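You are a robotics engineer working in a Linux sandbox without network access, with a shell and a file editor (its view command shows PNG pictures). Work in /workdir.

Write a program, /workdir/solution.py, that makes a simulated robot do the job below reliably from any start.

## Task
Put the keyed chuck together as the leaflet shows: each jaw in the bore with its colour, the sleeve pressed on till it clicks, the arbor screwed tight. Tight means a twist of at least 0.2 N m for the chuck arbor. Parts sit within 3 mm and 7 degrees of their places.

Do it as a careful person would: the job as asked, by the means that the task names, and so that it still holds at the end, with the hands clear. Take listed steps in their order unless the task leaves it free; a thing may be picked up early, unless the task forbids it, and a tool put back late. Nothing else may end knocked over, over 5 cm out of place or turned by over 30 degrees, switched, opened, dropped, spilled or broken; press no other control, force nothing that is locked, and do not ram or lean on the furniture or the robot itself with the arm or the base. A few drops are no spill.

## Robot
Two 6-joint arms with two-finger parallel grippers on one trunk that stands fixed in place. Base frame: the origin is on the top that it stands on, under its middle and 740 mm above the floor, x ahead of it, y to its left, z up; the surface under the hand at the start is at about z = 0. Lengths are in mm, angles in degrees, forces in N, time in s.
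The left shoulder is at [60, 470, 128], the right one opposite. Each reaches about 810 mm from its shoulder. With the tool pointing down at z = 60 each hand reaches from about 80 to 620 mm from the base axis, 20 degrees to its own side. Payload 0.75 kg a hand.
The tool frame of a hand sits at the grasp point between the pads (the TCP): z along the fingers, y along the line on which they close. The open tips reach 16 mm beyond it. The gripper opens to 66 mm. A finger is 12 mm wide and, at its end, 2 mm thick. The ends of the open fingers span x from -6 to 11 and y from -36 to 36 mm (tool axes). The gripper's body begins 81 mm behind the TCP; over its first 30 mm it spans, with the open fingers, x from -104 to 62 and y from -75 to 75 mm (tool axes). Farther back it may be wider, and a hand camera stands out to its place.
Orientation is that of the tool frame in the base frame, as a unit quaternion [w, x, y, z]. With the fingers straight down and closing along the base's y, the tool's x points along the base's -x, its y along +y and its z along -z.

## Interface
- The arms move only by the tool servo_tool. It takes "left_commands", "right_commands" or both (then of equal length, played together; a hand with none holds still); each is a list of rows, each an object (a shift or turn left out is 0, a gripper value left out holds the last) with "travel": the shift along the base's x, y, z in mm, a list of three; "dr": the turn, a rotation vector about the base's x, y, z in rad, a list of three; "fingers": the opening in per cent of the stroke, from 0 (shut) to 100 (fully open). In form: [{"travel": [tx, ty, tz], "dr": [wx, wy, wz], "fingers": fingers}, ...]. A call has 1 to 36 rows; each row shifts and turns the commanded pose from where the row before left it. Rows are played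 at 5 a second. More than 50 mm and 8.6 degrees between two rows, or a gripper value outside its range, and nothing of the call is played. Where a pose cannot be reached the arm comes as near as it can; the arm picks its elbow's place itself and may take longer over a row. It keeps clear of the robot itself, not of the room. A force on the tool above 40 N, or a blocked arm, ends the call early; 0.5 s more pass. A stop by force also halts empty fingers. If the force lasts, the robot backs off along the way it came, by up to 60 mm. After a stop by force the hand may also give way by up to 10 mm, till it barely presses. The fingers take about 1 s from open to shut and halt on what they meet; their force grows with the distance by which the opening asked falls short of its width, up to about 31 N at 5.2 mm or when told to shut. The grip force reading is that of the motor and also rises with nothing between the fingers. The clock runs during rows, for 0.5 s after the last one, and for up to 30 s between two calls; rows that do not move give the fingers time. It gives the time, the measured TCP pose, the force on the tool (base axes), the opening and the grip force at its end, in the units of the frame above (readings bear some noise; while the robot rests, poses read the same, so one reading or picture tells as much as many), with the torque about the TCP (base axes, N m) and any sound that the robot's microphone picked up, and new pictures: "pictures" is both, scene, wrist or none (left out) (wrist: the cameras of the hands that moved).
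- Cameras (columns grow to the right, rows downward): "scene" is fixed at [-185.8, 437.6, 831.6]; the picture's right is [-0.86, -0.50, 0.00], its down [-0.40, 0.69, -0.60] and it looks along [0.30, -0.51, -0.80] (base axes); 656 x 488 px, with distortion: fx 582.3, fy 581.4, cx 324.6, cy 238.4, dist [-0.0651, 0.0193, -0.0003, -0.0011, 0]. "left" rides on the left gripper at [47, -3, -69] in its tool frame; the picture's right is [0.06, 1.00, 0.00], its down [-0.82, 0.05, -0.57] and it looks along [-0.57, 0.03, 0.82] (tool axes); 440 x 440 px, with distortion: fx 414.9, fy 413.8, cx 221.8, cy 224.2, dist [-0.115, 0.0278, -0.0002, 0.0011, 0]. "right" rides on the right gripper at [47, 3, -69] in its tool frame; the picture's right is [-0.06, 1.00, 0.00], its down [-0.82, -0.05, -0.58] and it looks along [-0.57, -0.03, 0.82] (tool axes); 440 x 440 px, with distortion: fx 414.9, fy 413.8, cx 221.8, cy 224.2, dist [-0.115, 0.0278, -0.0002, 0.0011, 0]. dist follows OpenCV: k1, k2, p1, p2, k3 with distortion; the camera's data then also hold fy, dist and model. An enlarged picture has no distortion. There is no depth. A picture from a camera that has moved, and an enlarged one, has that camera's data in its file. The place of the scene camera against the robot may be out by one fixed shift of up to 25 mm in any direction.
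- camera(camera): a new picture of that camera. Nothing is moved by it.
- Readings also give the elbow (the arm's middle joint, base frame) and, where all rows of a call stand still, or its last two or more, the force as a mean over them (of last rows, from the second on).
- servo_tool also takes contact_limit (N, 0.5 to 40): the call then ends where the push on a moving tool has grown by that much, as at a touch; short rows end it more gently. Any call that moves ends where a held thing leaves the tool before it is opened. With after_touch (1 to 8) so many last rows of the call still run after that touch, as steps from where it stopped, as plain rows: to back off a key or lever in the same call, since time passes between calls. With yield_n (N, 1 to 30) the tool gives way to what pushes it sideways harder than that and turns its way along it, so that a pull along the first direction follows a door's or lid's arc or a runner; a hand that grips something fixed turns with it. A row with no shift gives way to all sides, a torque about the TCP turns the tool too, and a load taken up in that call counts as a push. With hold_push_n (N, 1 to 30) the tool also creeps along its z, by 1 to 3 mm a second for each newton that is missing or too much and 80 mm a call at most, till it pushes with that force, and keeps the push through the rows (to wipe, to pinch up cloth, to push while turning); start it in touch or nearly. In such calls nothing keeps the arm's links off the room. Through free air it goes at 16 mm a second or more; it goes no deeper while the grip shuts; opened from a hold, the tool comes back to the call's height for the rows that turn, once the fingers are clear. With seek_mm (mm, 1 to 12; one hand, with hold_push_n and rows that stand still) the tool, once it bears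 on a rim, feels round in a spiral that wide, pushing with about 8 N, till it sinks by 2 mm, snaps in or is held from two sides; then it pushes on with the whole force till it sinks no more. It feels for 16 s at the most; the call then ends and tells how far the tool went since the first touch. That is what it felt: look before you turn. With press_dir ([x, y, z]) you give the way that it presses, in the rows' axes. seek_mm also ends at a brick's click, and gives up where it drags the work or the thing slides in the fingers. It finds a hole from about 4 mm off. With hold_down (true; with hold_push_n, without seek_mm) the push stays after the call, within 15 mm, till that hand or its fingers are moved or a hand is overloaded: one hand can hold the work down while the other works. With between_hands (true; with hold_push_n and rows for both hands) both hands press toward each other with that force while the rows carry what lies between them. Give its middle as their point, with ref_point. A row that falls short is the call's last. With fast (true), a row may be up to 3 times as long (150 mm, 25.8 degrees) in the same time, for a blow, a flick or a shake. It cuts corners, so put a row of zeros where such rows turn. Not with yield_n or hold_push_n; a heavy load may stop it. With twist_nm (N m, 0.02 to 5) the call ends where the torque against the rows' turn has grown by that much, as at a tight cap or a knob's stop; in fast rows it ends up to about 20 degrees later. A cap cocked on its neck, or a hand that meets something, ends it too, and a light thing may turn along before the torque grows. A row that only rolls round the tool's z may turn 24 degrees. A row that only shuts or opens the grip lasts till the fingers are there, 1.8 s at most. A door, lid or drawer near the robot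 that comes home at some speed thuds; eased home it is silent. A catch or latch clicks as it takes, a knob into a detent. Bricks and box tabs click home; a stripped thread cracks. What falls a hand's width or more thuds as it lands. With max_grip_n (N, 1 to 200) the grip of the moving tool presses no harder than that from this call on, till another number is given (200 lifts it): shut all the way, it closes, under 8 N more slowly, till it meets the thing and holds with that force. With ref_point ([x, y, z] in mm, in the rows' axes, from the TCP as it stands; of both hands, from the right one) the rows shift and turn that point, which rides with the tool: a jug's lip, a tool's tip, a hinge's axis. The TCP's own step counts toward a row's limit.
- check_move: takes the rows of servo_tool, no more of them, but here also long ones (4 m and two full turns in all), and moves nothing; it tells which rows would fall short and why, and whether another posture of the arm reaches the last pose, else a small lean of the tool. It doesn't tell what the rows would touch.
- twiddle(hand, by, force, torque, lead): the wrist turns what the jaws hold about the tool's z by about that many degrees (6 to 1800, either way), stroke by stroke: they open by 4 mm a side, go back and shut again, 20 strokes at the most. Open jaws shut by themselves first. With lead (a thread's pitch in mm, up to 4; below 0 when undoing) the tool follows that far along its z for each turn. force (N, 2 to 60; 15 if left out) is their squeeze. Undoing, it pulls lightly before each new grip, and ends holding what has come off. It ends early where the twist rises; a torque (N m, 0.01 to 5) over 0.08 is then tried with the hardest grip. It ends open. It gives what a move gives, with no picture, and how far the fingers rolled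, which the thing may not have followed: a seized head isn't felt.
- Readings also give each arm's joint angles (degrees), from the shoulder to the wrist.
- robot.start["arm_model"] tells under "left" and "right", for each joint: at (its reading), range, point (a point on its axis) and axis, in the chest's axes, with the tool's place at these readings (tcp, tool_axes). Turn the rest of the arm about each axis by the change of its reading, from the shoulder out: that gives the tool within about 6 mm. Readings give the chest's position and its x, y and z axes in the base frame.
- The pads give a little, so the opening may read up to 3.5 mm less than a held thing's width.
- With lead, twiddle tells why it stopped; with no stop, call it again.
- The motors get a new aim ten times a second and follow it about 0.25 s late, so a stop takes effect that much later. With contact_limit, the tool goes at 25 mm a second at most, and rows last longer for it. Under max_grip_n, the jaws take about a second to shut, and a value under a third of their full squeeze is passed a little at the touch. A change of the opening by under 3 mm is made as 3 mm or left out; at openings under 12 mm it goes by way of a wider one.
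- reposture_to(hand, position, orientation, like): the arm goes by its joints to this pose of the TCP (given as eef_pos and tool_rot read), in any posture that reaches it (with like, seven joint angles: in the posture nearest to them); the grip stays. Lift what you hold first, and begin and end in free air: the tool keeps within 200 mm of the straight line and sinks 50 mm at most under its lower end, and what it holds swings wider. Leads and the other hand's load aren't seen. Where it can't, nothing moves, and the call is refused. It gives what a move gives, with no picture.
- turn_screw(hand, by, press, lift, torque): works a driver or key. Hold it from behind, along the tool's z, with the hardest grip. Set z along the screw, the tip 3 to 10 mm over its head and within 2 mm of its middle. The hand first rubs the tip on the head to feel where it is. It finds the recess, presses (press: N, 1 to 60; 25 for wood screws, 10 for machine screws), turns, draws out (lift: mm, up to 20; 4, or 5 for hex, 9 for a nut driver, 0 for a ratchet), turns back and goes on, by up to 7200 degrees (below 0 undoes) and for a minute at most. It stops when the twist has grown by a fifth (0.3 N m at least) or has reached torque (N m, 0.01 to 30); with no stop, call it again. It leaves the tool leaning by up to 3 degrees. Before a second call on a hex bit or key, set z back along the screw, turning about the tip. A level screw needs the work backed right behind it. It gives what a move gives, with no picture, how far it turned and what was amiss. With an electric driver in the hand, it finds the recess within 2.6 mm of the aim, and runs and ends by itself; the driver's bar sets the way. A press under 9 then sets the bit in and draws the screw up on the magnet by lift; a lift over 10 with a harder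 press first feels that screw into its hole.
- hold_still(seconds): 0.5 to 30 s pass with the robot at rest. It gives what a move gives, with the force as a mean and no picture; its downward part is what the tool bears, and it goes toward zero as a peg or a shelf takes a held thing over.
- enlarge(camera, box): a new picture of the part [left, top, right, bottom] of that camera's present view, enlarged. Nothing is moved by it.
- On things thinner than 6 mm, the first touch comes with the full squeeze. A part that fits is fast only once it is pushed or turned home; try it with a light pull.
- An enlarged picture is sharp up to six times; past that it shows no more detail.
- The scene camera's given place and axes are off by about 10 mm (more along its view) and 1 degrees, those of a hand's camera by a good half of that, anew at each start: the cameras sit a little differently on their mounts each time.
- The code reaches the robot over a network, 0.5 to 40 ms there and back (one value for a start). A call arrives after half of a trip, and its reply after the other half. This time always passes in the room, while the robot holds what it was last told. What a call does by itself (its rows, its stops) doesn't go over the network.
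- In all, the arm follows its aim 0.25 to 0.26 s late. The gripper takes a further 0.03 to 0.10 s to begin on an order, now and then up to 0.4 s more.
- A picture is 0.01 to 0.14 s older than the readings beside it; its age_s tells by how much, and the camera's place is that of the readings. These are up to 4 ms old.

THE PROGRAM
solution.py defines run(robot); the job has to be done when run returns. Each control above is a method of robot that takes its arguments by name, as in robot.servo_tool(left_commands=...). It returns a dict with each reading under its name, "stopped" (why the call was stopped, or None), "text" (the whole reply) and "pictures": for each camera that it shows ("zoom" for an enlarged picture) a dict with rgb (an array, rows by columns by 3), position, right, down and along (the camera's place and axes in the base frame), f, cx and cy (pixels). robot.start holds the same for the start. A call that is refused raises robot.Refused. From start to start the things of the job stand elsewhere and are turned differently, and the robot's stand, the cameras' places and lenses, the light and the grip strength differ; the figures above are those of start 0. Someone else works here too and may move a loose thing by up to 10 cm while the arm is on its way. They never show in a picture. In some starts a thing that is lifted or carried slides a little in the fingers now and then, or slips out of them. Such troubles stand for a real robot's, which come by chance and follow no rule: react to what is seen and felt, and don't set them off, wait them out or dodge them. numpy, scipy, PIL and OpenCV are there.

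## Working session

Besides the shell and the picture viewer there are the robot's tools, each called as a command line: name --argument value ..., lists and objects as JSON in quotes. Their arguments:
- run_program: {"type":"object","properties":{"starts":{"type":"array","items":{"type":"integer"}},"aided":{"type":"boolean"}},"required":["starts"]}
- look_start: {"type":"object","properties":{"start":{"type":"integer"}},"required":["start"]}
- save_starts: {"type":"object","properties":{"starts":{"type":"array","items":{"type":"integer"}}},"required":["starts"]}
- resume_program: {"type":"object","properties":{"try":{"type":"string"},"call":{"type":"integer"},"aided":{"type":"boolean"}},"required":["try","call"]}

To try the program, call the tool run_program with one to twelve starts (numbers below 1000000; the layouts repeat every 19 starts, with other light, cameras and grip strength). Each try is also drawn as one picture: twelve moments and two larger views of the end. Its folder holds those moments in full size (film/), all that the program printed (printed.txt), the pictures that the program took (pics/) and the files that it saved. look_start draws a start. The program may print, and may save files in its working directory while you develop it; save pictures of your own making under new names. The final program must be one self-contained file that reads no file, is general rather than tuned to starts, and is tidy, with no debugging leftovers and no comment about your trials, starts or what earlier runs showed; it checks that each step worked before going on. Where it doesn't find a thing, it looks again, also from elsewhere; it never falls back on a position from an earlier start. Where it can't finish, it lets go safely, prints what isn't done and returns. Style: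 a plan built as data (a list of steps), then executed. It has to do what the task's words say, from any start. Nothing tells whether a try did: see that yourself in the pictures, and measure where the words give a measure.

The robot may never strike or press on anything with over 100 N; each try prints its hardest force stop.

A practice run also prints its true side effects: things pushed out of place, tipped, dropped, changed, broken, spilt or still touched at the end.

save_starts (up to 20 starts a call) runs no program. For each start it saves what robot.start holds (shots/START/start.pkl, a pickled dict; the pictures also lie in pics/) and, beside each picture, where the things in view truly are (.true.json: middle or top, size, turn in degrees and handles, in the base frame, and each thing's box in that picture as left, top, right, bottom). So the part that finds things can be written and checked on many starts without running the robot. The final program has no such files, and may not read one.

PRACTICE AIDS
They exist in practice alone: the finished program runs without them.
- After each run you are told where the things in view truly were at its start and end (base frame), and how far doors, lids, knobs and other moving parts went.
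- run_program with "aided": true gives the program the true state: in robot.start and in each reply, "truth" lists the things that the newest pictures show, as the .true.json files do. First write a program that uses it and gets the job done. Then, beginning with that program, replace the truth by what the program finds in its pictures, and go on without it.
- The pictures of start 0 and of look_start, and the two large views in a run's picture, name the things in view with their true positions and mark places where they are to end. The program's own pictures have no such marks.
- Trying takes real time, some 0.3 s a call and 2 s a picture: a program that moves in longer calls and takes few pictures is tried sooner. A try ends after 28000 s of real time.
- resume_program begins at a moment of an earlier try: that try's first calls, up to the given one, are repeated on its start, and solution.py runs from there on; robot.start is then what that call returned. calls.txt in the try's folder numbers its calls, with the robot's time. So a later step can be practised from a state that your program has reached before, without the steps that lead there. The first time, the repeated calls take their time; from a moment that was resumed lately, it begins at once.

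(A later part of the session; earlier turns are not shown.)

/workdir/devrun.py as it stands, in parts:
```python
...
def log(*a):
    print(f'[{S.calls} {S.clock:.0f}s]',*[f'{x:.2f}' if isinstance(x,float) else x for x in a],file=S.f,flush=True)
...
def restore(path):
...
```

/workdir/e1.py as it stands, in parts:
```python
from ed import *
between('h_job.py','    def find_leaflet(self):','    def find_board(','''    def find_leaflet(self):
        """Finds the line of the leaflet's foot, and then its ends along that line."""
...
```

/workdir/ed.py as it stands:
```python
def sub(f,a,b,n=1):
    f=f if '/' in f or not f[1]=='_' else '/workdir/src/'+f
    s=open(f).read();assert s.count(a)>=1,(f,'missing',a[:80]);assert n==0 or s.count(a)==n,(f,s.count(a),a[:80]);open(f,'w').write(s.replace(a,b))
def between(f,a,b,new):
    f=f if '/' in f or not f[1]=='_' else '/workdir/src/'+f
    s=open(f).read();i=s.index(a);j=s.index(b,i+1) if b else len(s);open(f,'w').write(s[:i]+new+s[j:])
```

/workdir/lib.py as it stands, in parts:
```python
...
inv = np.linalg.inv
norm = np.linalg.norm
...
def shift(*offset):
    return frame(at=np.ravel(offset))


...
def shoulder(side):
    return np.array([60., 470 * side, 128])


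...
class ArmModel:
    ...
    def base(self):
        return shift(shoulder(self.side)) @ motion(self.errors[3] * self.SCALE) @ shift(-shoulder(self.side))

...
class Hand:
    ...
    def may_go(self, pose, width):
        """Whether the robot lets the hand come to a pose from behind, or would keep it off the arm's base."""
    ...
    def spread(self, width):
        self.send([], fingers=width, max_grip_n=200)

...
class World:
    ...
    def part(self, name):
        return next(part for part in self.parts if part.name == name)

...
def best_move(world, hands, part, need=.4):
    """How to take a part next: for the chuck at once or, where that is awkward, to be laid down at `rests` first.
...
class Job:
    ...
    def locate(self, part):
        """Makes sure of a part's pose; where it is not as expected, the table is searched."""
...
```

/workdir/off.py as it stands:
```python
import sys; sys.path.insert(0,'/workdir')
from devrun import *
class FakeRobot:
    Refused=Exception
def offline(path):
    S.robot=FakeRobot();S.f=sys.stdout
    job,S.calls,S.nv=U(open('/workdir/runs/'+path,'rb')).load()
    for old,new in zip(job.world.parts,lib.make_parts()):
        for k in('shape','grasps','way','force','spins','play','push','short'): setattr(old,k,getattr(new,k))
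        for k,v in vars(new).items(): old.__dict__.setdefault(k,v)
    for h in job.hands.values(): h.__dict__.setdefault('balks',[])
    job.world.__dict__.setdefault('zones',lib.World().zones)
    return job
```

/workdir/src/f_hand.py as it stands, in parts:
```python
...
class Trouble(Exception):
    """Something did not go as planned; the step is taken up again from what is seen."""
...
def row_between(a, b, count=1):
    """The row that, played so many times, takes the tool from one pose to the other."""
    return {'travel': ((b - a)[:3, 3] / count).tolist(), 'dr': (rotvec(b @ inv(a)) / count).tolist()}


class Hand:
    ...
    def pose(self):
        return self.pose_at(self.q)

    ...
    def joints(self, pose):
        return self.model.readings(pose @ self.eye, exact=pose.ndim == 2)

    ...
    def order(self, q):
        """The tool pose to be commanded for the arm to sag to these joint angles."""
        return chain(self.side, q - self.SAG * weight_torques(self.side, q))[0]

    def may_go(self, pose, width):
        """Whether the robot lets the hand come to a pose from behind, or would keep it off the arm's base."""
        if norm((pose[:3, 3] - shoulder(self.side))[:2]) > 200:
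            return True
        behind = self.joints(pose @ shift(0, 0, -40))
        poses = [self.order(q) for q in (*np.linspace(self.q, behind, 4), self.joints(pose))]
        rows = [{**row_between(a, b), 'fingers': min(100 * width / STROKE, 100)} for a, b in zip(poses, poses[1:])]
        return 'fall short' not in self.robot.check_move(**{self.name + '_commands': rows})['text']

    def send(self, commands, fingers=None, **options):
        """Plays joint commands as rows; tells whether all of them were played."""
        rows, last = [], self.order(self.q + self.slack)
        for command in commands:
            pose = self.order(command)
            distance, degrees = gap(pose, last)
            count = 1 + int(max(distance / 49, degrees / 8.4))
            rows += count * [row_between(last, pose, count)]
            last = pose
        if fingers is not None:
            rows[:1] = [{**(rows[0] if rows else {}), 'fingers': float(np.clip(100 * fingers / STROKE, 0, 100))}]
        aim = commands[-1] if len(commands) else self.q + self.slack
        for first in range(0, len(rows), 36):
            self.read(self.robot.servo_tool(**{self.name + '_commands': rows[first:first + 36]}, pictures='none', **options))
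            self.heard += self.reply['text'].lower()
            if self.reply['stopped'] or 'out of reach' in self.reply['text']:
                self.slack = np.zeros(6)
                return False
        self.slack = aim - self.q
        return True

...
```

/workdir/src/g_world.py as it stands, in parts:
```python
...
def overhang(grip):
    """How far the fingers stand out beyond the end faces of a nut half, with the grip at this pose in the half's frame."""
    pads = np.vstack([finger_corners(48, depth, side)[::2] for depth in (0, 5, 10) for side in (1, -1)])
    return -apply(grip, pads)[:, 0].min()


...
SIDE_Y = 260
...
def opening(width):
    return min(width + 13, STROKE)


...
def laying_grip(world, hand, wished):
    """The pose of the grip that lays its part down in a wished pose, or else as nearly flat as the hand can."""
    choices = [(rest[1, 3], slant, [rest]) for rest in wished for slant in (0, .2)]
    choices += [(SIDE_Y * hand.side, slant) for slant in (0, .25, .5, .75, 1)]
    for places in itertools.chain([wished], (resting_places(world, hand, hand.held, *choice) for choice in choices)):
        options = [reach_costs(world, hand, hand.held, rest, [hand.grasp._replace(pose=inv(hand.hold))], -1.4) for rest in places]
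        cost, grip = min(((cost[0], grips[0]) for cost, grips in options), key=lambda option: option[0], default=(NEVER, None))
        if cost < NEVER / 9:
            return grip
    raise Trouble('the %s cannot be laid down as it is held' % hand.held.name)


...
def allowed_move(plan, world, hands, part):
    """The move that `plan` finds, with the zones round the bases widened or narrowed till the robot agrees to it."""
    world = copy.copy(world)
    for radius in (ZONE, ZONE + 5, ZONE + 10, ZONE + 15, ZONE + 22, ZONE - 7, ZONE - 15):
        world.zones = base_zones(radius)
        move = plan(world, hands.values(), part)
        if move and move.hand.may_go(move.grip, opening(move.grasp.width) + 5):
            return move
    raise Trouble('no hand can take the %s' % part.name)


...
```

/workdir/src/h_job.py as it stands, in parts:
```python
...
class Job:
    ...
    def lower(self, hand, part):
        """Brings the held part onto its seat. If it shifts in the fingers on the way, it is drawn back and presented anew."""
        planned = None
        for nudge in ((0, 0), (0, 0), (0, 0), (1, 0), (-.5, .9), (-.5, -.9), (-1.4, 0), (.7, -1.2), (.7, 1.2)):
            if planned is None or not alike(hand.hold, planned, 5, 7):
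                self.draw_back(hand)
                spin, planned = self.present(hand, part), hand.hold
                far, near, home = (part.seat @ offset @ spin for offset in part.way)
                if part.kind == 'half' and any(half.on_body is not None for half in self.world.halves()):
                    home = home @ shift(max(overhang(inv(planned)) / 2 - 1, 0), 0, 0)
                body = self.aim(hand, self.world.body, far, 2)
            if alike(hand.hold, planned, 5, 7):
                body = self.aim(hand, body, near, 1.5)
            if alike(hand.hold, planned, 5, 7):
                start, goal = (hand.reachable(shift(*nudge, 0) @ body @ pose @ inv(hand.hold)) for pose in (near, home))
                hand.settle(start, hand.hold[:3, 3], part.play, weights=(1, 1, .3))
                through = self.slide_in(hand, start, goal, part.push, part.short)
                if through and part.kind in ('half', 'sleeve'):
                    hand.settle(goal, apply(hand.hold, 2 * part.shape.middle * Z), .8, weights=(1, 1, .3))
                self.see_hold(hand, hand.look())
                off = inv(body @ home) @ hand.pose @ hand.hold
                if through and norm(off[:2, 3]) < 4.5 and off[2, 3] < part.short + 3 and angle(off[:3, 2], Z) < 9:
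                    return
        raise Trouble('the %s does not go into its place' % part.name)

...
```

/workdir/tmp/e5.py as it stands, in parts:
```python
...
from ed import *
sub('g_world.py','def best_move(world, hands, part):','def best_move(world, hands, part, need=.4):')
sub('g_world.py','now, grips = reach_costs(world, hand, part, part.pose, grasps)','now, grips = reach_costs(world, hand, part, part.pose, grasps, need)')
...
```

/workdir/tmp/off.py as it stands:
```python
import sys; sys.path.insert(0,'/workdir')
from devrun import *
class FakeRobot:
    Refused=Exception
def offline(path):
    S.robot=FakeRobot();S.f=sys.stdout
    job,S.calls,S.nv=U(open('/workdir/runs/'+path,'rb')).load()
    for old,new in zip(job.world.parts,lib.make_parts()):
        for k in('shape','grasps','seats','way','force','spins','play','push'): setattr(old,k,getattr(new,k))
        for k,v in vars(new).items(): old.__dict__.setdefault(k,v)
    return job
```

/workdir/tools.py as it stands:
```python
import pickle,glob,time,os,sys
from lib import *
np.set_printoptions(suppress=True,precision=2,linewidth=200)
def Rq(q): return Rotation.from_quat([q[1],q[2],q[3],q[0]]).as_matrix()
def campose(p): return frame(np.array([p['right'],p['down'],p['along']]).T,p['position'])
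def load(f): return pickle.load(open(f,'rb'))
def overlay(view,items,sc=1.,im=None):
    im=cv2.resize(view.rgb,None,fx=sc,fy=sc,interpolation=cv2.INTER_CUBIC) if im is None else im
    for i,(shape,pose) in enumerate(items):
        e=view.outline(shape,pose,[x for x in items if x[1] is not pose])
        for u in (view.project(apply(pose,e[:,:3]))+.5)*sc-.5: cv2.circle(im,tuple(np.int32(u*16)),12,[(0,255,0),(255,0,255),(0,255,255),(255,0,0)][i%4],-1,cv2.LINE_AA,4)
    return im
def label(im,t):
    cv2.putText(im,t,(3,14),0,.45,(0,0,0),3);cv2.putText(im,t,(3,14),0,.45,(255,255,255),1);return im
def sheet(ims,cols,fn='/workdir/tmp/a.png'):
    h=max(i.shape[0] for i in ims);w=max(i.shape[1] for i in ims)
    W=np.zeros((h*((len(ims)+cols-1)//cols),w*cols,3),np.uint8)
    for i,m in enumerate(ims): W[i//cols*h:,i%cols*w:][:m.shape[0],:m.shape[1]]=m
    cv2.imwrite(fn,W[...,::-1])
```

```bash
cd /workdir; ls runs/059_start64 runs/060_start64 | grep -v '^v' | head -40; cat runs/060_start64/out.txt | cut -c1-250 | head -60; cat runs/059_start64/out.txt | cut -c1-300 | head -50
```

```text
runs/059_start64:
calls.txt
ck_422.pkl
ck_489.pkl
ck_540.pkl
ck_595.pkl
ck_658.pkl
ck_723.pkl
ck_786.pkl
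film
film.png
fits.pkl
out.txt
pics
printed.txt
sends.pkl
solution.py

runs/060_start64:
calls.txt
chk.pkl
film
film.png
fits.pkl
out.txt
pics
printed.txt
sends.pkl
solution.py
[422 0s] locate arbor cpu2
[426 913s]    fit check_board SLEEVE_BOARD v[135, 136] sh0.46 p0.50 n36 d[-0.1 -0.4 -0. ] r[ 0.  -0.  -0.1]
[426 913s]    found ARBOR 0.70 [  58. -352.   13.] t101;
[426 913s] [  89.5 -359.2   18.9] t101@167 x-169
[426 913s] 147
[426 913s] end real 45.98 cpu 5.53
[422 0s] STEP arbor real2
[422 0s] CHECKPOINT 422
[422 0s] install  cpu3
[422 0s] fetch arbor cpu3
[422 0s] locate arbor cpu3
[426 914s]    fit check_board SLEEVE_BOARD v[135, 136] sh0.07 p0.50 n59 d[  3.  -41.5   1.7] r[-0.   0.   6.7]
[426 914s]    found ARBOR 0.70 [  58. -352.   13.] t101;
[427 914s]   !!  right hand would fall short: row 3, 4 (row 3: the arm would meet the robot's body; short by 2.0 mm and 19.0 degrees; no clear posture reaches the last pose from here)
[428 914s]   !!  right hand would fall short: row 3, 4 (row 3: the arm would meet the robot's body; short by 4.0 mm and 3.0 degrees; no clear posture reaches the last pose from here)
[429 914s]   !!  right hand would fall short: row 3, 4 (row 3: the arm would meet the robot's body; short by 2.0 mm and 16.0 degrees; no clear posture reaches the last pose from here)
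[430 914s]   !!  right hand would fall short: row 3, 4 (row 3: the arm would meet the robot's body; short by 5.0 mm and 5.0 degrees; no clear posture reaches the last pose from here)
[431 914s]   !!  right hand would fall short: row 3, 4 (row 3: the arm would meet the robot's body; short by 3.0 mm and 20.0 degrees; no clear posture reaches the last pose from here)
[432 914s]   !!  right hand would fall short: row 3, 4 (row 3: the arm would meet the robot's body; short by 2.0 mm and 12.0 degrees; no clear posture reaches the last pose from here)
[433 914s]   !!  right hand would fall short: row 3, 4 (row 3: the arm would meet the robot's body; short by 5.0 mm and 5.0 degrees; no clear posture reaches the last pose from here)
[434 914s]   !!  right hand would fall short: row 3, 4 (row 3: the arm would meet the robot's body; short by 5.0 mm and 3.0 degrees; no clear posture reaches the last pose from here)
[435 914s]   !!  right hand would fall short: row 3, 4 (row 3: the arm would meet the robot's body; short by 3.0 mm and 20.0 degrees; no clear posture reaches the last pose from here)
[436 914s]   !!  right hand would fall short: row 3, 4 (row 3: the arm would meet the robot's body; short by 2.0 mm and 19.0 degrees; no clear posture reaches the last pose from here)
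[437 914s]   !!  right hand would fall short: row 3, 4 (row 3: the arm would meet the robot's body; short by 4.0 mm and 3.0 degrees; no clear posture reaches the last pose from here)
[438 914s]   !!  right hand would fall short: row 3, 4 (row 3: the arm would meet the robot's body; short by 2.0 mm and 16.0 degrees; no clear posture reaches the last pose from here)
[439 914s]   !!  right hand would fall short: row 3, 4 (row 3: the arm would meet the robot's body; short by 5.0 mm and 5.0 degrees; no clear posture reaches the last pose from here)
[440 914s]   !!  right hand would fall short: row 3, 4 (row 3: the arm would meet the robot's body; short by 5.0 mm and 5.0 degrees; no clear posture reaches the last pose from here)
[441 914s]   !!  right hand would fall short: row 3, 4 (row 3: the arm would meet the robot's body; short by 5.0 mm and 3.0 degrees; no clear posture reaches the last pose from here)
[442 914s]   !!  right hand would fall short: row 3, 4 (row 3: the arm would meet the robot's body; short by 2.0 mm and 12.0 degrees; no clear posture reaches the last pose from here)
[443 914s]   !!  right hand would fall short: row 3, 4 (row 3: the arm would meet the robot's body; short by 11.0 mm and 4.0 degrees; no clear posture reaches the last pose from here)
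[444 914s]   !!  right hand would fall short: row 3, 4 (row 3: the arm would meet the robot's body; short by 3.0 mm and 11.0 degrees; no clear posture reaches the last pose from here)
[445 914s]   !!  right hand would fall short: row 3, 4 (row 3: the arm would meet the robot's body; short by 4.0 mm and 17.0 degrees; no clear posture reaches the last pose from here)
[446 914s]   !!  right hand would fall short: row 3, 4 (row 3: the arm would meet the robot's body; short by 16.0 mm and 5.0 degrees; no clear posture reaches the last pose from here)
[447 914s]   !!  right hand would fall short: row 3, 4 (row 3: the arm would meet the robot's body; short by 6.0 mm and 9.0 degrees; no clear posture reaches the last pose from here)
[448 914s]   !!  right hand would fall short: row 3, 4 (row 3: the arm would meet the robot's body; short by 2.0 mm and 19.0 degrees; no clear posture reaches the last pose from here)
[449 914s]   !!  right hand would fall short: row 3, 4 (row 3: the arm would meet the robot's body; short by 4.0 mm and 3.0 degrees; no clear posture reaches the last pose from here)
[450 914s]   !!  right hand would fall short: row 3, 4 (row 3: the arm would meet the robot's body; short by 2.0 mm and 16.0 degrees; no clear posture reaches the last pose from here)
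[451 914s]   !!  right hand would fall short: row 3, 4 (row 3: the arm would meet the robot's body; short by 5.0 mm and 5.0 degrees; no clear posture reaches the last pose from here)
[452 914s]   !!  right hand would fall short: row 3, 4 (row 3: the arm would meet the robot's body; short by 3.0 mm and 20.0 degrees; no clear posture reaches the last pose from here)
[453 914s]   !!  right hand would fall short: row 3, 4 (row 3: the arm would meet the robot's body; short by 2.0 mm and 12.0 degrees; no clear posture reaches the last pose from here)
[454 914s]   !!  right hand would fall short: row 3, 4 (row 3: the arm would meet the robot's body; short by 5.0 mm and 5.0 degrees; no clear posture reaches the last pose from here)
[455 914s]   !!  right hand would fall short: row 3, 4 (row 3: the arm would meet the robot's body; short by 5.0 mm and 3.0 degrees; no clear posture reaches the last pose from here)
[456 914s]   !!  right hand would fall short: row 3, 4 (row 3: the arm would meet the robot's body; short by 4.0 mm and 3.0 degrees; no clear posture reaches the last pose from here)
[457 914s]   !!  right hand would fall short: row 3, 4 (row 3: the arm would meet the robot's body; short by 3.0 mm and 17.0 degrees; no clear posture reaches the last pose from here)
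[458 914s]   !!  right hand would fall short: row 3, 4 (row 3: the arm would meet the robot's body; short by 3.0 mm and 13.0 degrees; no clear posture reaches the last pose from here)
[459 914s]   !!  right hand would fall short: row 4 (row 4: the arm would meet the robot's body; short by 31.0 mm and 0.0 degrees; no clear posture reaches the last pose from here)
[460 914s]   !!  right hand would fall short: row 4 (row 4: the arm would meet the robot's body; short by 34.0 mm and 0.0 degrees; no clear posture reaches the last pose from here)
[461 914s]   !!  right hand would fall short: row 4 (row 4: the arm would meet the robot's body; short by 40.0 mm and 0.0 degrees; no clear posture reaches the last pose from here)
[462 914s]   !!  right hand would fall short: row 3, 4 (row 3: the arm would meet the robot's body; short by 7.0 mm and 3.0 degrees; no clear posture reaches the last pose from here)
[463 914s]   !!  right hand would fall short: row 3, 4 (row 3: the arm would meet the robot's body; short by 3.0 mm and 22.0 degrees; no clear posture reaches the last pose from here)
[464 914s]   !!  right hand would fall short: row 4 (row 4: the arm would meet the robot's body; short by 33.0 mm and 0.0 degrees; no clear posture reaches the last pose from here)
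[465 914s]   !!  right hand would fall short: row 3, 4 (row 3: the arm would meet the robot's body; short by 6.0 mm and 8.0 degrees; no clear posture reaches the last pose from here)
[466 914s]   !!  right hand would fall short: row 3, 4 (row 3: the arm would meet the robot's body; short by 5.0 mm and 4.0 degrees; no clear posture reaches the last pose from here)
[467 914s]   !!  right hand would fall short: row 3, 4 (row 3: the arm would meet the robot's body; short by 4.0 mm and 19.0 degrees; no clear posture reaches the last pose from here)
[468 914s]   !!  right hand would fall short: row 3, 4 (row 3: the arm would meet the robot's body; short by 3.0 mm and 20.0 degrees; no clear posture reaches the last pose from here)
[469 914s]   !!  right hand would fall short: row 3, 4 (row 3: the arm would meet the robot's body; short by 2.0 mm and 19.0 degrees; no clear posture reaches the last pose from here)
```

```bash
cd /workdir; cat > solution.py <<'E'
import sys; sys.path.insert(0,'/workdir')
from devrun import *
@guard
def run(robot):
    job=restore('063_start93/ck_379.pkl');part=job.world.part('arbor')
    job.locate(part)
    m=lib.best_move(job.world,job.hands.values(),part);h=m.hand
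    for w in (66,50,44,39,30):
        h.spread(w);log('width',h.width,h.may_go(m.grip,44))
E
```

```text
(no output)
```

resume_program --try "063_start93" --call 379 --aided true

```text
start 93: the program ran to its end; ended at 846 s after 14 calls; force stops 0; side effects: none; picture: runs/064_start93/film.png
truly, at the start (base frame, mm): chuck body on its stand middle [139.0, -25.0, 50.0], turned -43.0 degrees; red chuck jaw middle [129.0, 236.0, 36.0], turned -96.0 degrees; yellow chuck jaw middle [123.0, 181.0, 36.0], turned -96.0 degrees; blue chuck jaw middle [117.0, 127.0, 36.0], turned -96.0 degrees; split nut half middle [-4.0, 255.0, 14.0], turned -151.0 degrees; split nut half middle [173.0, 292.0, 5.0], turned -102.0 degrees; back ring middle [75.0, -302.0, 20.0], turned -76.0 degrees; knurled sleeve middle [106.0, -207.0, 28.0], turned 134.0 degrees; chuck arbor middle [151.0, -358.0, 13.0], turned -14.0 degrees; chuck leaflet middle [356.0, -94.0, 133.0], turned -95.0 degrees; sleeve board middle [102.0, -246.0, 13.0], turned -76.0 degrees
truly, at the end (base frame, mm): chuck body on its stand middle [139.0, -25.0, 50.0], turned -43.0 degrees; back ring middle [138.0, -25.0, 99.0], turned -74.0 degrees; knurled sleeve middle [139.0, -25.0, 76.0], turned 143.0 degrees; chuck arbor middle [151.0, -358.0, 13.0], turned -14.0 degrees; sleeve board middle [102.0, -246.0, 13.0], turned -76.0 degrees; chuck leaflet middle [356.0, -94.0, 133.0], turned -95.0 degrees; jaw board middle [78.0, 186.0, 16.0], turned -96.0 degrees
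```

```bash
cd /workdir; cut -c1-220 runs/064_start93/out.txt
```

```text
[379 0s] locate arbor cpu2
[383 840s]    fit check_board SLEEVE_BOARD v[121, 122] sh0.89 p0.50 n70 d[-0.2  0.6 -0.1] r[-0.  -0.   0.2]
[383 840s]    found ARBOR 0.76 [ 155. -360.   13.] t90;
[383 840s]    MOVE 8.3 right [ 151.7 -356.6   24.3] lean31@2 y-104 w 26 rest None from [ 123.3 -351.4   12.8] t90@-14 x116
[385 842s]   !!  right hand would fall short: row 4 (row 4: the arm would meet the robot's body; short by 30.0 mm and 0.0 degrees; no clear posture reaches the last pose from here)
[385 842s] width 65.90 False
[387 844s]   !!  right hand would fall short: row 4 (row 4: the arm would meet the robot's body; short by 17.0 mm and 0.0 degrees; no clear posture reaches the last pose from here; it does with the tool turned by [-11.0,
[387 844s] width 50.00 False
[389 844s]   !!  right hand would fall short: row 4 (row 4: the arm would meet the robot's body; short by 10.0 mm and 0.0 degrees; no clear posture reaches the last pose from here; it does with the tool turned by [-11.0,
[389 844s] width 44.00 False
[391 846s]   !!  right hand would fall short: row 4 (row 4: the arm would meet the robot's body; short by 5.0 mm and 0.0 degrees; no clear posture reaches the last pose from here; it does with the tool turned by [-11.0, 
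[391 846s] width 38.90 False
[393 846s]   !!  every row is in reach
[393 846s] width 30.00 True
[393 846s] end real 272.69 cpu 4.21
```

```bash
cd /workdir; cat an65.py; python an65.py 2>&1 | tail -50 | cut -c1-200
```

```text
from off import *
from lib import *
import glob
gs=[g for g in half_grasps() if g.final and g.pose[2,2]<-.3]
tab={}
for g in gs:
    if abs(g.pose[0,1])<.01 and g.pose[1,1]>0:
        tab.setdefault(round(np.degrees(np.arctan2(g.pose[0,2],-g.pose[2,2]))),[]).append(round(overhang(g.pose),1))
for k in sorted(tab): print(k,[float(x) for x in tab[k]])
for d in sorted(glob.glob('runs/0[56]*')):
    if not os.path.exists(d+'/fits.pkl'): continue
    L=open(d+'/out.txt').read().split('\n');F=None
    for i,l in enumerate(L):
        if 'seated second' not in l: continue
        j=next((k for k in range(i,0,-1) if 'let_go' in L[k]),None)
        if j is None or i-j>4: continue
        n=int(re.search(r'v\[(\d+)\]',next(x for x in L[j::-1] if 'fit_hold' in x)).group(1))
        v=load(f'{d}/v{n:03d}.pkl');F=F or load(d+'/fits.pkl')
        if not v['truth']: continue
        S.truth=v['truth'];b=tr('chuck body');hs=tr('half')
        if not b or len(hs)<2: continue
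        H=[p for k,s,p,w in F if k==n and s=='HALF'][-1];hold=inv(v['grip'])@v['pose']@H;g=inv(hold)
        hs.sort(key=lambda t:t['centre'][2])
        r=[norm(np.array(t['centre'][:2])-b[0]['centre'][:2])-12.2 for t in hs]
        print(d[5:],'pitch',round(np.degrees(np.arctan2(g[0,2],-g[2,2]))),'over',round(overhang(g),1),'out1,out2',np.round(r,1),'z',hs[1]['centre'][2],'FELL' if any('not on the chuck' in x for x in L[i:i+90]) else '')
-45 [4.9, 3.5, 2.1, 3.9, 2.4, 1.0]
-38 [5.1, 3.6, 2.0, 4.2, 2.6, 1.1]
-30 [5.2, 3.5, 1.8, 4.5, 2.8, 1.0]
-23 [5.2, 3.3, 1.5, 4.6, 2.8, 0.9]
-15 [5.0, 3.1, 1.1, 4.6, 2.7, 0.7]
-7 [5.6, 3.6, 1.6, 5.4, 3.4, 1.5]
0 [6.5, 4.5, 2.5, 6.5, 4.5, 2.5]
7 [7.2, 5.2, 3.2, 7.4, 5.4, 3.4]
15 [7.7, 5.8, 3.8, 8.1, 6.2, 4.2]
23 [8.1, 6.2, 4.4, 8.6, 6.8, 4.9]
30 [8.2, 6.5, 4.7, 9.0, 7.2, 5.5]
38 [8.2, 6.6, 5.0, 9.1, 7.5, 5.9]
45 [7.9, 6.5, 5.1, 9.0, 7.6, 6.2]
53 [7.5, 6.3, 5.1, 8.7, 7.5, 6.3]
60 [6.9, 5.9, 4.9, 8.2, 7.2, 6.2]
68 [6.2, 5.4, 4.6, 7.6, 6.8, 6.0]
050_start46 pitch 9 over 2.8 out1,out2 [0.6 0.8] z 70.0 
050_start50 pitch -7 over 4.8 out1,out2 [1.8 1. ] z 69.0 
050_start51 pitch 14 over 9.4 out1,out2 [2.4 4.9] z 68.0 
050_start52 pitch -13 over 3.9 out1,out2 [2.1 1.1] z 68.0 
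050_start55 pitch 30 over 5.3 out1,out2 [0.2 3.1] z 71.0 
050_start56 pitch 30 over 5.1 out1,out2 [0.3 4.4] z 70.0 
050_start57 pitch -31 over 4.4 out1,out2 [3.  1.4] z 70.0 
054_start38 pitch 31 over 4.6 out1,out2 [0.8 3. ] z 70.0 
056_start62 pitch 22 over 6.8 out1,out2 [-0.   5.1] z 71.0 
056_start64 pitch 22 over 5.5 out1,out2 [-0.2  3.4] z 69.0 
056_start65 pitch 16 over 3.0 out1,out2 [0.  2.6] z 68.0 
056_start66 pitch -21 over 3.0 out1,out2 [1.7 0.6] z 69.0 
056_start67 pitch 1 over 3.0 out1,out2 [1.1 0.4] z 69.0 
056_start68 pitch 14 over 5.1 out1,out2 [-0.2  2.8] z 68.0 
056_start69 pitch -21 over 3.5 out1,out2 [1.9 1. ] z 71.0 
056_start71 pitch -15 over 3.8 out1,out2 [ 2.9 -0. ] z 68.0 
057_start63 pitch 37 over 7.6 out1,out2 [2.1 3. ] z 68.0 
057_start64 pitch 37 over 5.1 out1,out2 [0.4 3.3] z 70.0 
057_start70 pitch 15 over 9.1 out1,out2 [1.7 4.9] z 71.0 
057_start72 pitch 36 over -2.8 out1,out2 [0.4 2.4] z 69.0 
057_start73 pitch -30 over 4.5 out1,out2 [2.4 1. ] z 69.0 
057_start74 pitch 30 over 4.2 out1,out2 [0.8 2.8] z 70.0 
057_start75 pitch 31 over 5.8 out1,out2 [-0.1  4.4] z 70.0 
057_start76 pitch -29 over 4.3 out1,out2 [1.7 1.4] z 69.0 
062_start74 pitch 50 over 6.9 out1,out2 [1.4 6.2] z 70.0 FELL
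062_start74 pitch 24 over 8.6 out1,out2 [2.  2.7] z 70.0 
063_start77 pitch 36 over 5.7 out1,out2 [2.1 3.5] z 69.0 
063_start78 pitch 16 over 4.6 out1,out2 [-0.1  3.5] z 70.0 
063_start79 pitch 38 over 5.8 out1,out2 [0.  3.6] z 71.0 
063_start80 pitch -23 over 3.7 out1,out2 [1.4 0.8] z 68.0 
063_start85 pitch -21 over 3.3 out1,out2 [1.7 1.4] z 71.0 
063_start86 pitch 37 over 13.8 out1,out2 [3.8 7.7] z 70.0 FELL
063_start90 pitch -15 over 4.2 out1,out2 [4.9 1.9] z 69.0 
063_start93 pitch 30 over 5.6 out1,out2 [0.2 3.3] z 71.0 
```

```bash
cd /workdir; python - <<'E'
from ed import *
between('f_hand.py',"    def may_go(self, pose, width):","    def send(",'''    def may_go(self, pose, width):
        """Whether the robot lets the hand come to a pose from behind, or would keep it off the arm's base."""
        if norm((pose[:3, 3] - shoulder(self.side))[:2]) > 200:
            return True
        if abs(self.width - width) > 3:
            self.spread(width)
        behind = self.joints(pose @ shift(0, 0, -40))
        poses = [self.order(q) for q in (*np.linspace(self.q, behind, 4), self.joints(pose))]
        rows = [row_between(a, b) for a, b in zip(poses, poses[1:])]
        return 'fall short' not in self.robot.check_move(**{self.name + '_commands': rows})['text']

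''')
sub('g_world.py',"opening(move.grasp.width) + 5)","opening(move.grasp.width + 3))")
sub('g_world.py',"""    choices += [(SIDE_Y * hand.side, slant) for slant in (0, .25, .5, .75, 1)]
""","""    choices += [(SIDE_Y * hand.side, slant, [np.eye(4)]) for slant in (0, .2)]
    choices += [(SIDE_Y * hand.side, slant) for slant in (0, .25, .5, .75, 1)]
""")
sub('g_world.py','''"""The pose of the grip that lays its part down in a wished pose, or else as nearly flat as the hand can."""''','''"""The pose of the grip that lays its part down in a wished pose, or else right side up, or else as nearly flat as it can."""''')
sub('h_job.py',"""                    home = home @ shift(max(overhang(inv(planned)) / 2 - 1, 0), 0, 0)
""","""                    if overhang(inv(planned)) > 10.5:
                        raise Trouble('the fingers would push the other nut half off the collar')
                    home = home @ shift(max(overhang(inv(planned)) / 2 - 3, 0), 0, 0)
""")
E
python build.py; cp full.py solution.py
```

```text
(no output)
```

run_program --starts '[100,101,102,103,106,107,108,113]' --aided true

```text
start 100: the program ran to its end; ended at 1179 s after 500 calls; force stops 0; side effects: none; picture: runs/065_start100/film.png
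truly, at the start (base frame, mm): chuck body on its stand middle [179.0, 37.0, 50.0], turned -169.0 degrees; red chuck jaw middle [163.0, 293.0, 36.0], turned -80.0 degrees; yellow chuck jaw middle [173.0, 238.0, 36.0], turned -80.0 degrees; blue chuck jaw middle [183.0, 184.0, 36.0], turned -80.0 degrees; split nut half middle [99.0, 214.0, 14.0], turned -124.0 degrees; split nut half middle [173.0, 138.0, 13.0], turned 66.0 degrees; back ring middle [106.0, -245.0, 20.0], turned -70.0 degrees; knurled sleeve middle [139.0, -112.0, 28.0], turned -44.0 degrees; chuck arbor middle [210.0, -178.0, 39.0], turned 103.0 degrees; chuck leaflet middle [405.0, -8.0, 133.0], turned -79.0 degrees; sleeve board middle [127.0, -186.0, 13.0], turned -70.0 degrees; jaw board middle [129.0, 230.0, 16.0], turned -80.0 degrees
truly, at the end (base frame, mm): chuck body on its stand middle [178.0, 37.0, 50.0], turned -169.0 degrees; red chuck jaw middle [181.0, 24.0, 56.0], turned 17.0 degrees; yellow chuck jaw middle [188.0, 45.0, 56.0], turned 152.0 degrees; split nut half middle [167.0, 35.0, 67.0], turned -170.0 degrees; split nut half middle [191.0, 39.0, 67.0], turned 12.0 degrees; back ring middle [178.0, 37.0, 99.0], turned -81.0 degrees; knurled sleeve middle [178.0, 37.0, 76.0], turned 39.0 degrees; chuck arbor middle [178.0, 37.0, 120.0], turned -108.0 degrees; jaw board middle [129.0, 230.0, 16.0], turned -79.0 degrees; sleeve board middle [126.0, -187.0, 13.0], turned -70.0 degrees
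the chuck is assembled

start 101: the program ran to its end; ended at 1342 s after 596 calls; force stops 0; side effects: none; picture: runs/065_start101/film.png
truly, at the start (base frame, mm): chuck body on its stand middle [132.0, 1.0, 50.0], turned -102.0 degrees; red chuck jaw middle [191.0, 301.0, 36.0], turned -81.0 degrees; yellow chuck jaw middle [200.0, 246.0, 36.0], turned -81.0 degrees; blue chuck jaw middle [208.0, 192.0, 36.0], turned -81.0 degrees; split nut half middle [137.0, 134.0, 12.0], turned 169.0 degrees; split nut half middle [140.0, 333.0, 14.0], turned -74.0 degrees; back ring middle [86.0, -255.0, 20.0], turned -104.0 degrees; knurled sleeve middle [44.0, -151.0, 26.0], turned -137.0 degrees; chuck arbor middle [44.0, -303.0, 14.0], turned -123.0 degrees; chuck leaflet middle [409.0, -48.0, 133.0], turned -84.0 degrees; sleeve board middle [136.0, -218.0, 13.0], turned -104.0 degrees; jaw board middle [155.0, 240.0, 16.0], turned -81.0 degrees
truly, at the end (base frame, mm): chuck body on its stand middle [132.0, 1.0, 50.0], turned -102.0 degrees; red chuck jaw middle [144.0, -1.0, 56.0], turned 110.0 degrees; yellow chuck jaw middle [128.0, 14.0, 56.0], turned -91.0 degrees; blue chuck jaw middle [123.0, -8.0, 56.0], turned -102.0 degrees; split nut half middle [129.0, -10.0, 67.0], turned -103.0 degrees; split nut half middle [135.0, 13.0, 67.0], turned 76.0 degrees; back ring middle [132.0, 1.0, 99.0], turned -121.0 degrees; knurled sleeve middle [132.0, 1.0, 76.0], turned 73.0 degrees; chuck arbor middle [132.0, 1.0, 120.0], turned -101.0 degrees; jaw board middle [155.0, 240.0, 16.0], turned -81.0 degrees; sleeve board middle [136.0, -218.0, 13.0], turned -104.0 degrees; chuck leaflet middle [409.0, -48.0, 133.0], turned -84.0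 degrees
sleeve: the right arm was stopped: stopped in row 6 (right hand): the held thing left the tool; the commanded pose is now the measured one
the chuck is assembled

start 102: the program ran to its end; ended at 1662 s after 815 calls; force stops 1, the hardest at 40 N; side effects: none; picture: runs/065_start102/film.png
truly, at the start (base frame, mm): chuck body on its stand middle [130.0, 24.0, 50.0], turned 117.0 degrees; red chuck jaw middle [137.0, 316.0, 36.0], turned -62.0 degrees; yellow chuck jaw middle [163.0, 267.0, 36.0], turned -62.0 degrees; blue chuck jaw middle [188.0, 218.0, 36.0], turned -62.0 degrees; split nut half middle [131.0, 149.0, 13.0], turned -5.0 degrees; split nut half middle [83.0, 190.0, 14.0], turned 117.0 degrees; back ring middle [95.0, -231.0, 20.0], turned -81.0 degrees; knurled sleeve middle [160.0, -126.0, 28.0], turned 6.0 degrees; chuck arbor middle [10.0, -201.0, 12.0], turned 176.0 degrees; chuck leaflet middle [403.0, 36.0, 133.0], turned -97.0 degrees; jaw board middle [123.0, 246.0, 16.0], turned -62.0 degrees; sleeve board middle [127.0, -177.0, 13.0], turned -81.0 degrees
truly, at the end (base frame, mm): chuck body on its stand middle [130.0, 24.0, 50.0], turned 117.0 degrees; red chuck jaw middle [119.0, 19.0, 56.0], turned -27.0 degrees; yellow chuck jaw middle [141.0, 17.0, 56.0], turned -158.0 degrees; blue chuck jaw middle [131.0, 37.0, 56.0], turned 26.0 degrees; split nut half middle [136.0, 14.0, 67.0], turned -61.0 degrees; split nut half middle [125.0, 35.0, 67.0], turned 118.0 degrees; back ring middle [130.0, 24.0, 99.0], turned -98.0 degrees; knurled sleeve middle [130.0, 24.0, 76.0], turned 33.0 degrees; chuck arbor middle [130.0, 24.0, 120.0], turned -90.0 degrees; jaw board middle [123.0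, 246.0, 16.0], turned -62.0 degrees; sleeve board middle [127.0, -177.0, 13.0], turned -81.0 degrees
back ring: the back ring does not go into its place
back ring: the back ring is not on the chuck
the chuck is assembled

start 103: the program ran to its end; ended at 1334 s after 582 calls; force stops 0; side effects: none; picture: runs/065_start103/film.png
truly, at the start (base frame, mm): chuck body on its stand middle [147.0, 44.0, 50.0], turned -147.0 degrees; red chuck jaw middle [211.0, 294.0, 36.0], turned -92.0 degrees; yellow chuck jaw middle [210.0, 239.0, 36.0], turned -92.0 degrees; blue chuck jaw middle [208.0, 184.0, 36.0], turned -92.0 degrees; split nut half middle [77.0, 292.0, 14.0], turned 22.0 degrees; split nut half middle [159.0, 288.0, 14.0], turned -108.0 degrees; back ring middle [100.0, -249.0, 20.0], turned -94.0 degrees; knurled sleeve middle [178.0, -148.0, 28.0], turned 154.0 degrees; chuck arbor middle [42.0, -318.0, 13.0], turned 30.0 degrees; chuck leaflet middle [408.0, -48.0, 133.0], turned -82.0 degrees; jaw board middle [165.0, 240.0, 16.0], turned -92.0 degrees; sleeve board middle [143.0, -203.0, 13.0], turned -94.0 degrees
truly, at the end (base frame, mm): chuck body on its stand middle [147.0, 44.0, 50.0], turned -147.0 degrees; red chuck jaw middle [154.0, 33.0, 56.0], turned -65.0 degrees; blue chuck jaw middle [134.0, 43.0, 56.0], turned -4.0 degrees; split nut half middle [137.0, 37.0, 67.0], turned -146.0 degrees; split nut half middle [157.0, 51.0, 67.0], turned 36.0 degrees; back ring middle [147.0, 44.0, 99.0], turned -98.0 degrees; knurled sleeve middle [147.0, 44.0, 76.0], turned -118.0 degrees; chuck arbor middle [147.0, 44.0, 120.0], turned -6.0 degrees; jaw board middle [164.0, 242.0, 16.0], turned -91.0 degrees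; sleeve board middle [143.0, -203.0, 13.0], turned -94.0 degrees; chuck leaflet middle [408.0, -48.0, 133.0], turned -82.0 degrees
the chuck is assembled

start 106: the program ran to its end; ended at 1261 s after 551 calls; force stops 0; side effects: none; picture: runs/065_start106/film.png
truly, at the start (base frame, mm): chuck body on its stand middle [181.0, 42.0, 50.0], turned -39.0 degrees; red chuck jaw middle [186.0, 296.0, 36.0], turned -95.0 degrees; yellow chuck jaw middle [180.0, 241.0, 36.0], turned -95.0 degrees; blue chuck jaw middle [175.0, 186.0, 36.0], turned -95.0 degrees; split nut half middle [128.0, 337.0, 13.0], turned 18.0 degrees; split nut half middle [45.0, 246.0, 13.0], turned 108.0 degrees; back ring middle [54.0, -237.0, 20.0], turned -110.0 degrees; knurled sleeve middle [51.0, -151.0, 28.0], turned -54.0 degrees; chuck arbor middle [120.0, -249.0, 22.0], turned 88.0 degrees; chuck leaflet middle [399.0, 2.0, 133.0], turned -84.0 degrees; jaw board middle [136.0, 245.0, 16.0], turned -95.0 degrees; sleeve board middle [108.0, -205.0, 13.0], turned -110.0 degrees
truly, at the end (base frame, mm): chuck body on its stand middle [181.0, 43.0, 50.0], turned -39.0 degrees; red chuck jaw middle [189.0, 52.0, 56.0], turned -11.0 degrees; blue chuck jaw middle [185.0, 31.0, 56.0], turned -124.0 degrees; split nut half middle [171.0, 50.0, 67.0], turned 142.0 degrees; split nut half middle [190.0, 35.0, 67.0], turned -38.0 degrees; back ring middle [181.0, 43.0, 99.0], turned -94.0 degrees; knurled sleeve middle [181.0, 43.0, 76.0], turned -52.0 degrees; chuck arbor middle [181.0, 43.0, 120.0], turned -98.0 degrees; jaw board middle [135.0, 246.0, 16.0], turned -95.0 degrees; sleeve board middle [108.0, -205.0, 13.0], turned -110.0 degrees
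the chuck is assembled

start 107: the program ran to its end; ended at 1066 s after 489 calls; force stops 0; side effects: none; picture: runs/065_start107/film.png
truly, at the start (base frame, mm): chuck body on its stand middle [188.0, 10.0, 50.0], turned -9.0 degrees; red chuck jaw middle [210.0, 253.0, 36.0], turned -83.0 degrees; yellow chuck jaw middle [217.0, 198.0, 36.0], turned -83.0 degrees; blue chuck jaw middle [223.0, 143.0, 36.0], turned -83.0 degrees; split nut half middle [98.0, 167.0, 14.0], turned -23.0 degrees; split nut half middle [131.0, 289.0, 11.0], turned 112.0 degrees; back ring middle [116.0, -224.0, 20.0], turned -92.0 degrees; knurled sleeve middle [175.0, -118.0, 28.0], turned 173.0 degrees; chuck arbor middle [216.0, -288.0, 14.0], turned -97.0 degrees; chuck leaflet middle [401.0, -13.0, 133.0], turned -92.0 degrees; sleeve board middle [158.0, -178.0, 13.0], turned -92.0 degrees; jaw board middle [172.0, 193.0, 16.0], turned -83.0 degrees
truly, at the end (base frame, mm): chuck body on its stand middle [188.0, 10.0, 50.0], turned -9.0 degrees; red chuck jaw middle [189.0, 22.0, 56.0], turned 75.0 degrees; yellow chuck jaw middle [176.0, 5.0, 56.0], turned 172.0 degrees; split nut half middle [200.0, 7.0, 67.0], turned -10.0 degrees; split nut half middle [175.0, 12.0, 67.0], turned 171.0 degrees; back ring middle [187.0, 10.0, 99.0], turned -116.0 degrees; knurled sleeve middle [188.0, 10.0, 76.0], turned -74.0 degrees; chuck arbor middle [188.0, 10.0, 120.0], turned -80.0 degrees; jaw board middle [172.0, 193.0, 16.0], turned -83.0 degrees; sleeve board middle [158.0, -178.0, 13.0], turned -92.0 degrees
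the chuck is assembled

start 108: the program ran to its end; ended at 1232 s after 559 calls; force stops 0; side effects: none; picture: runs/065_start108/film.png
truly, at the start (base frame, mm): chuck body on its stand middle [163.0, 1.0, 50.0], turned -157.0 degrees; red chuck jaw middle [168.0, 278.0, 36.0], turned -83.0 degrees; yellow chuck jaw middle [175.0, 223.0, 36.0], turned -83.0 degrees; blue chuck jaw middle [181.0, 169.0, 36.0], turned -83.0 degrees; split nut half middle [109.0, 293.0, 14.0], turned -148.0 degrees; split nut half middle [80.0, 203.0, 14.0], turned -47.0 degrees; back ring middle [39.0, -267.0, 20.0], turned -77.0 degrees; knurled sleeve middle [81.0, -167.0, 28.0], turned -170.0 degrees; chuck arbor middle [117.0, -281.0, 22.0], turned -159.0 degrees; chuck leaflet middle [379.0, 44.0, 133.0], turned -86.0 degrees; jaw board middle [130.0, 218.0, 16.0], turned -83.0 degrees; sleeve board middle [67.0, -211.0, 13.0], turned -77.0 degrees
truly, at the end (base frame, mm): chuck body on its stand middle [163.0, 1.0, 50.0], turned -157.0 degrees; red chuck jaw middle [168.0, -10.0, 56.0], turned -167.0 degrees; yellow chuck jaw middle [171.0, 11.0, 56.0], turned 149.0 degrees; blue chuck jaw middle [150.0, 3.0, 56.0], turned -35.0 degrees; split nut half middle [152.0, -2.0, 67.0], turned -159.0 degrees; split nut half middle [174.0, 6.0, 67.0], turned 21.0 degrees; back ring middle [163.0, 2.0, 99.0], turned -57.0 degrees; knurled sleeve middle [163.0, 1.0, 76.0], turned -139.0 degrees; chuck arbor middle [163.0, 1.0, 120.0], turned -29.0 degrees; jaw board middle [130.0, 219.0, 16.0], turned -83.0 degrees; sleeve board middle [67.0, -211.0, 13.0], turned -77.0 degrees; chuck leaflet middle [379.0, 44.0, 133.0], turned -86.0 degrees
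the chuck is assembled

start 113: the program ran to its end; ended at 1263 s after 559 calls; force stops 0; side effects: none; picture: runs/065_start113/film.png
truly, at the start (base frame, mm): chuck body on its stand middle [142.0, 23.0, 50.0], turned -114.0 degrees; red chuck jaw middle [206.0, 285.0, 36.0], turned -92.0 degrees; yellow chuck jaw middle [204.0, 230.0, 36.0], turned -92.0 degrees; blue chuck jaw middle [202.0, 175.0, 36.0], turned -92.0 degrees; split nut half middle [149.0, 195.0, 14.0], turned 50.0 degrees; split nut half middle [90.0, 132.0, 12.0], turned 112.0 degrees; back ring middle [105.0, -233.0, 20.0], turned -90.0 degrees; knurled sleeve middle [158.0, -101.0, 28.0], turned 172.0 degrees; chuck arbor middle [211.0, -200.0, 39.0], turned -64.0 degrees; chuck leaflet middle [405.0, 59.0, 133.0], turned -91.0 degrees; sleeve board middle [145.0, -185.0, 13.0], turned -90.0 degrees; jaw board middle [159.0, 231.0, 16.0], turned -92.0 degrees
truly, at the end (base frame, mm): chuck body on its stand middle [142.0, 23.0, 50.0], turned -114.0 degrees; red chuck jaw middle [153.0, 18.0, 56.0], turned -58.0 degrees; yellow chuck jaw middle [140.0, 36.0, 56.0], turned 163.0 degrees; split nut half middle [137.0, 12.0, 67.0], turned -113.0 degrees; split nut half middle [146.0, 34.0, 67.0], turned 65.0 degrees; back ring middle [141.0, 23.0, 99.0], turned -99.0 degrees; knurled sleeve middle [142.0, 23.0, 76.0], turned 118.0 degrees; chuck arbor middle [142.0, 23.0, 120.0], turned -86.0 degrees; jaw board middle [159.0, 232.0, 16.0], turned -92.0 degrees; sleeve board middle [145.0, -185.0, 13.0], turned -90.0 degrees; chuck leaflet middle [405.0, 59.0, 133.0], turned -91.0 degrees
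the chuck is assembled
```

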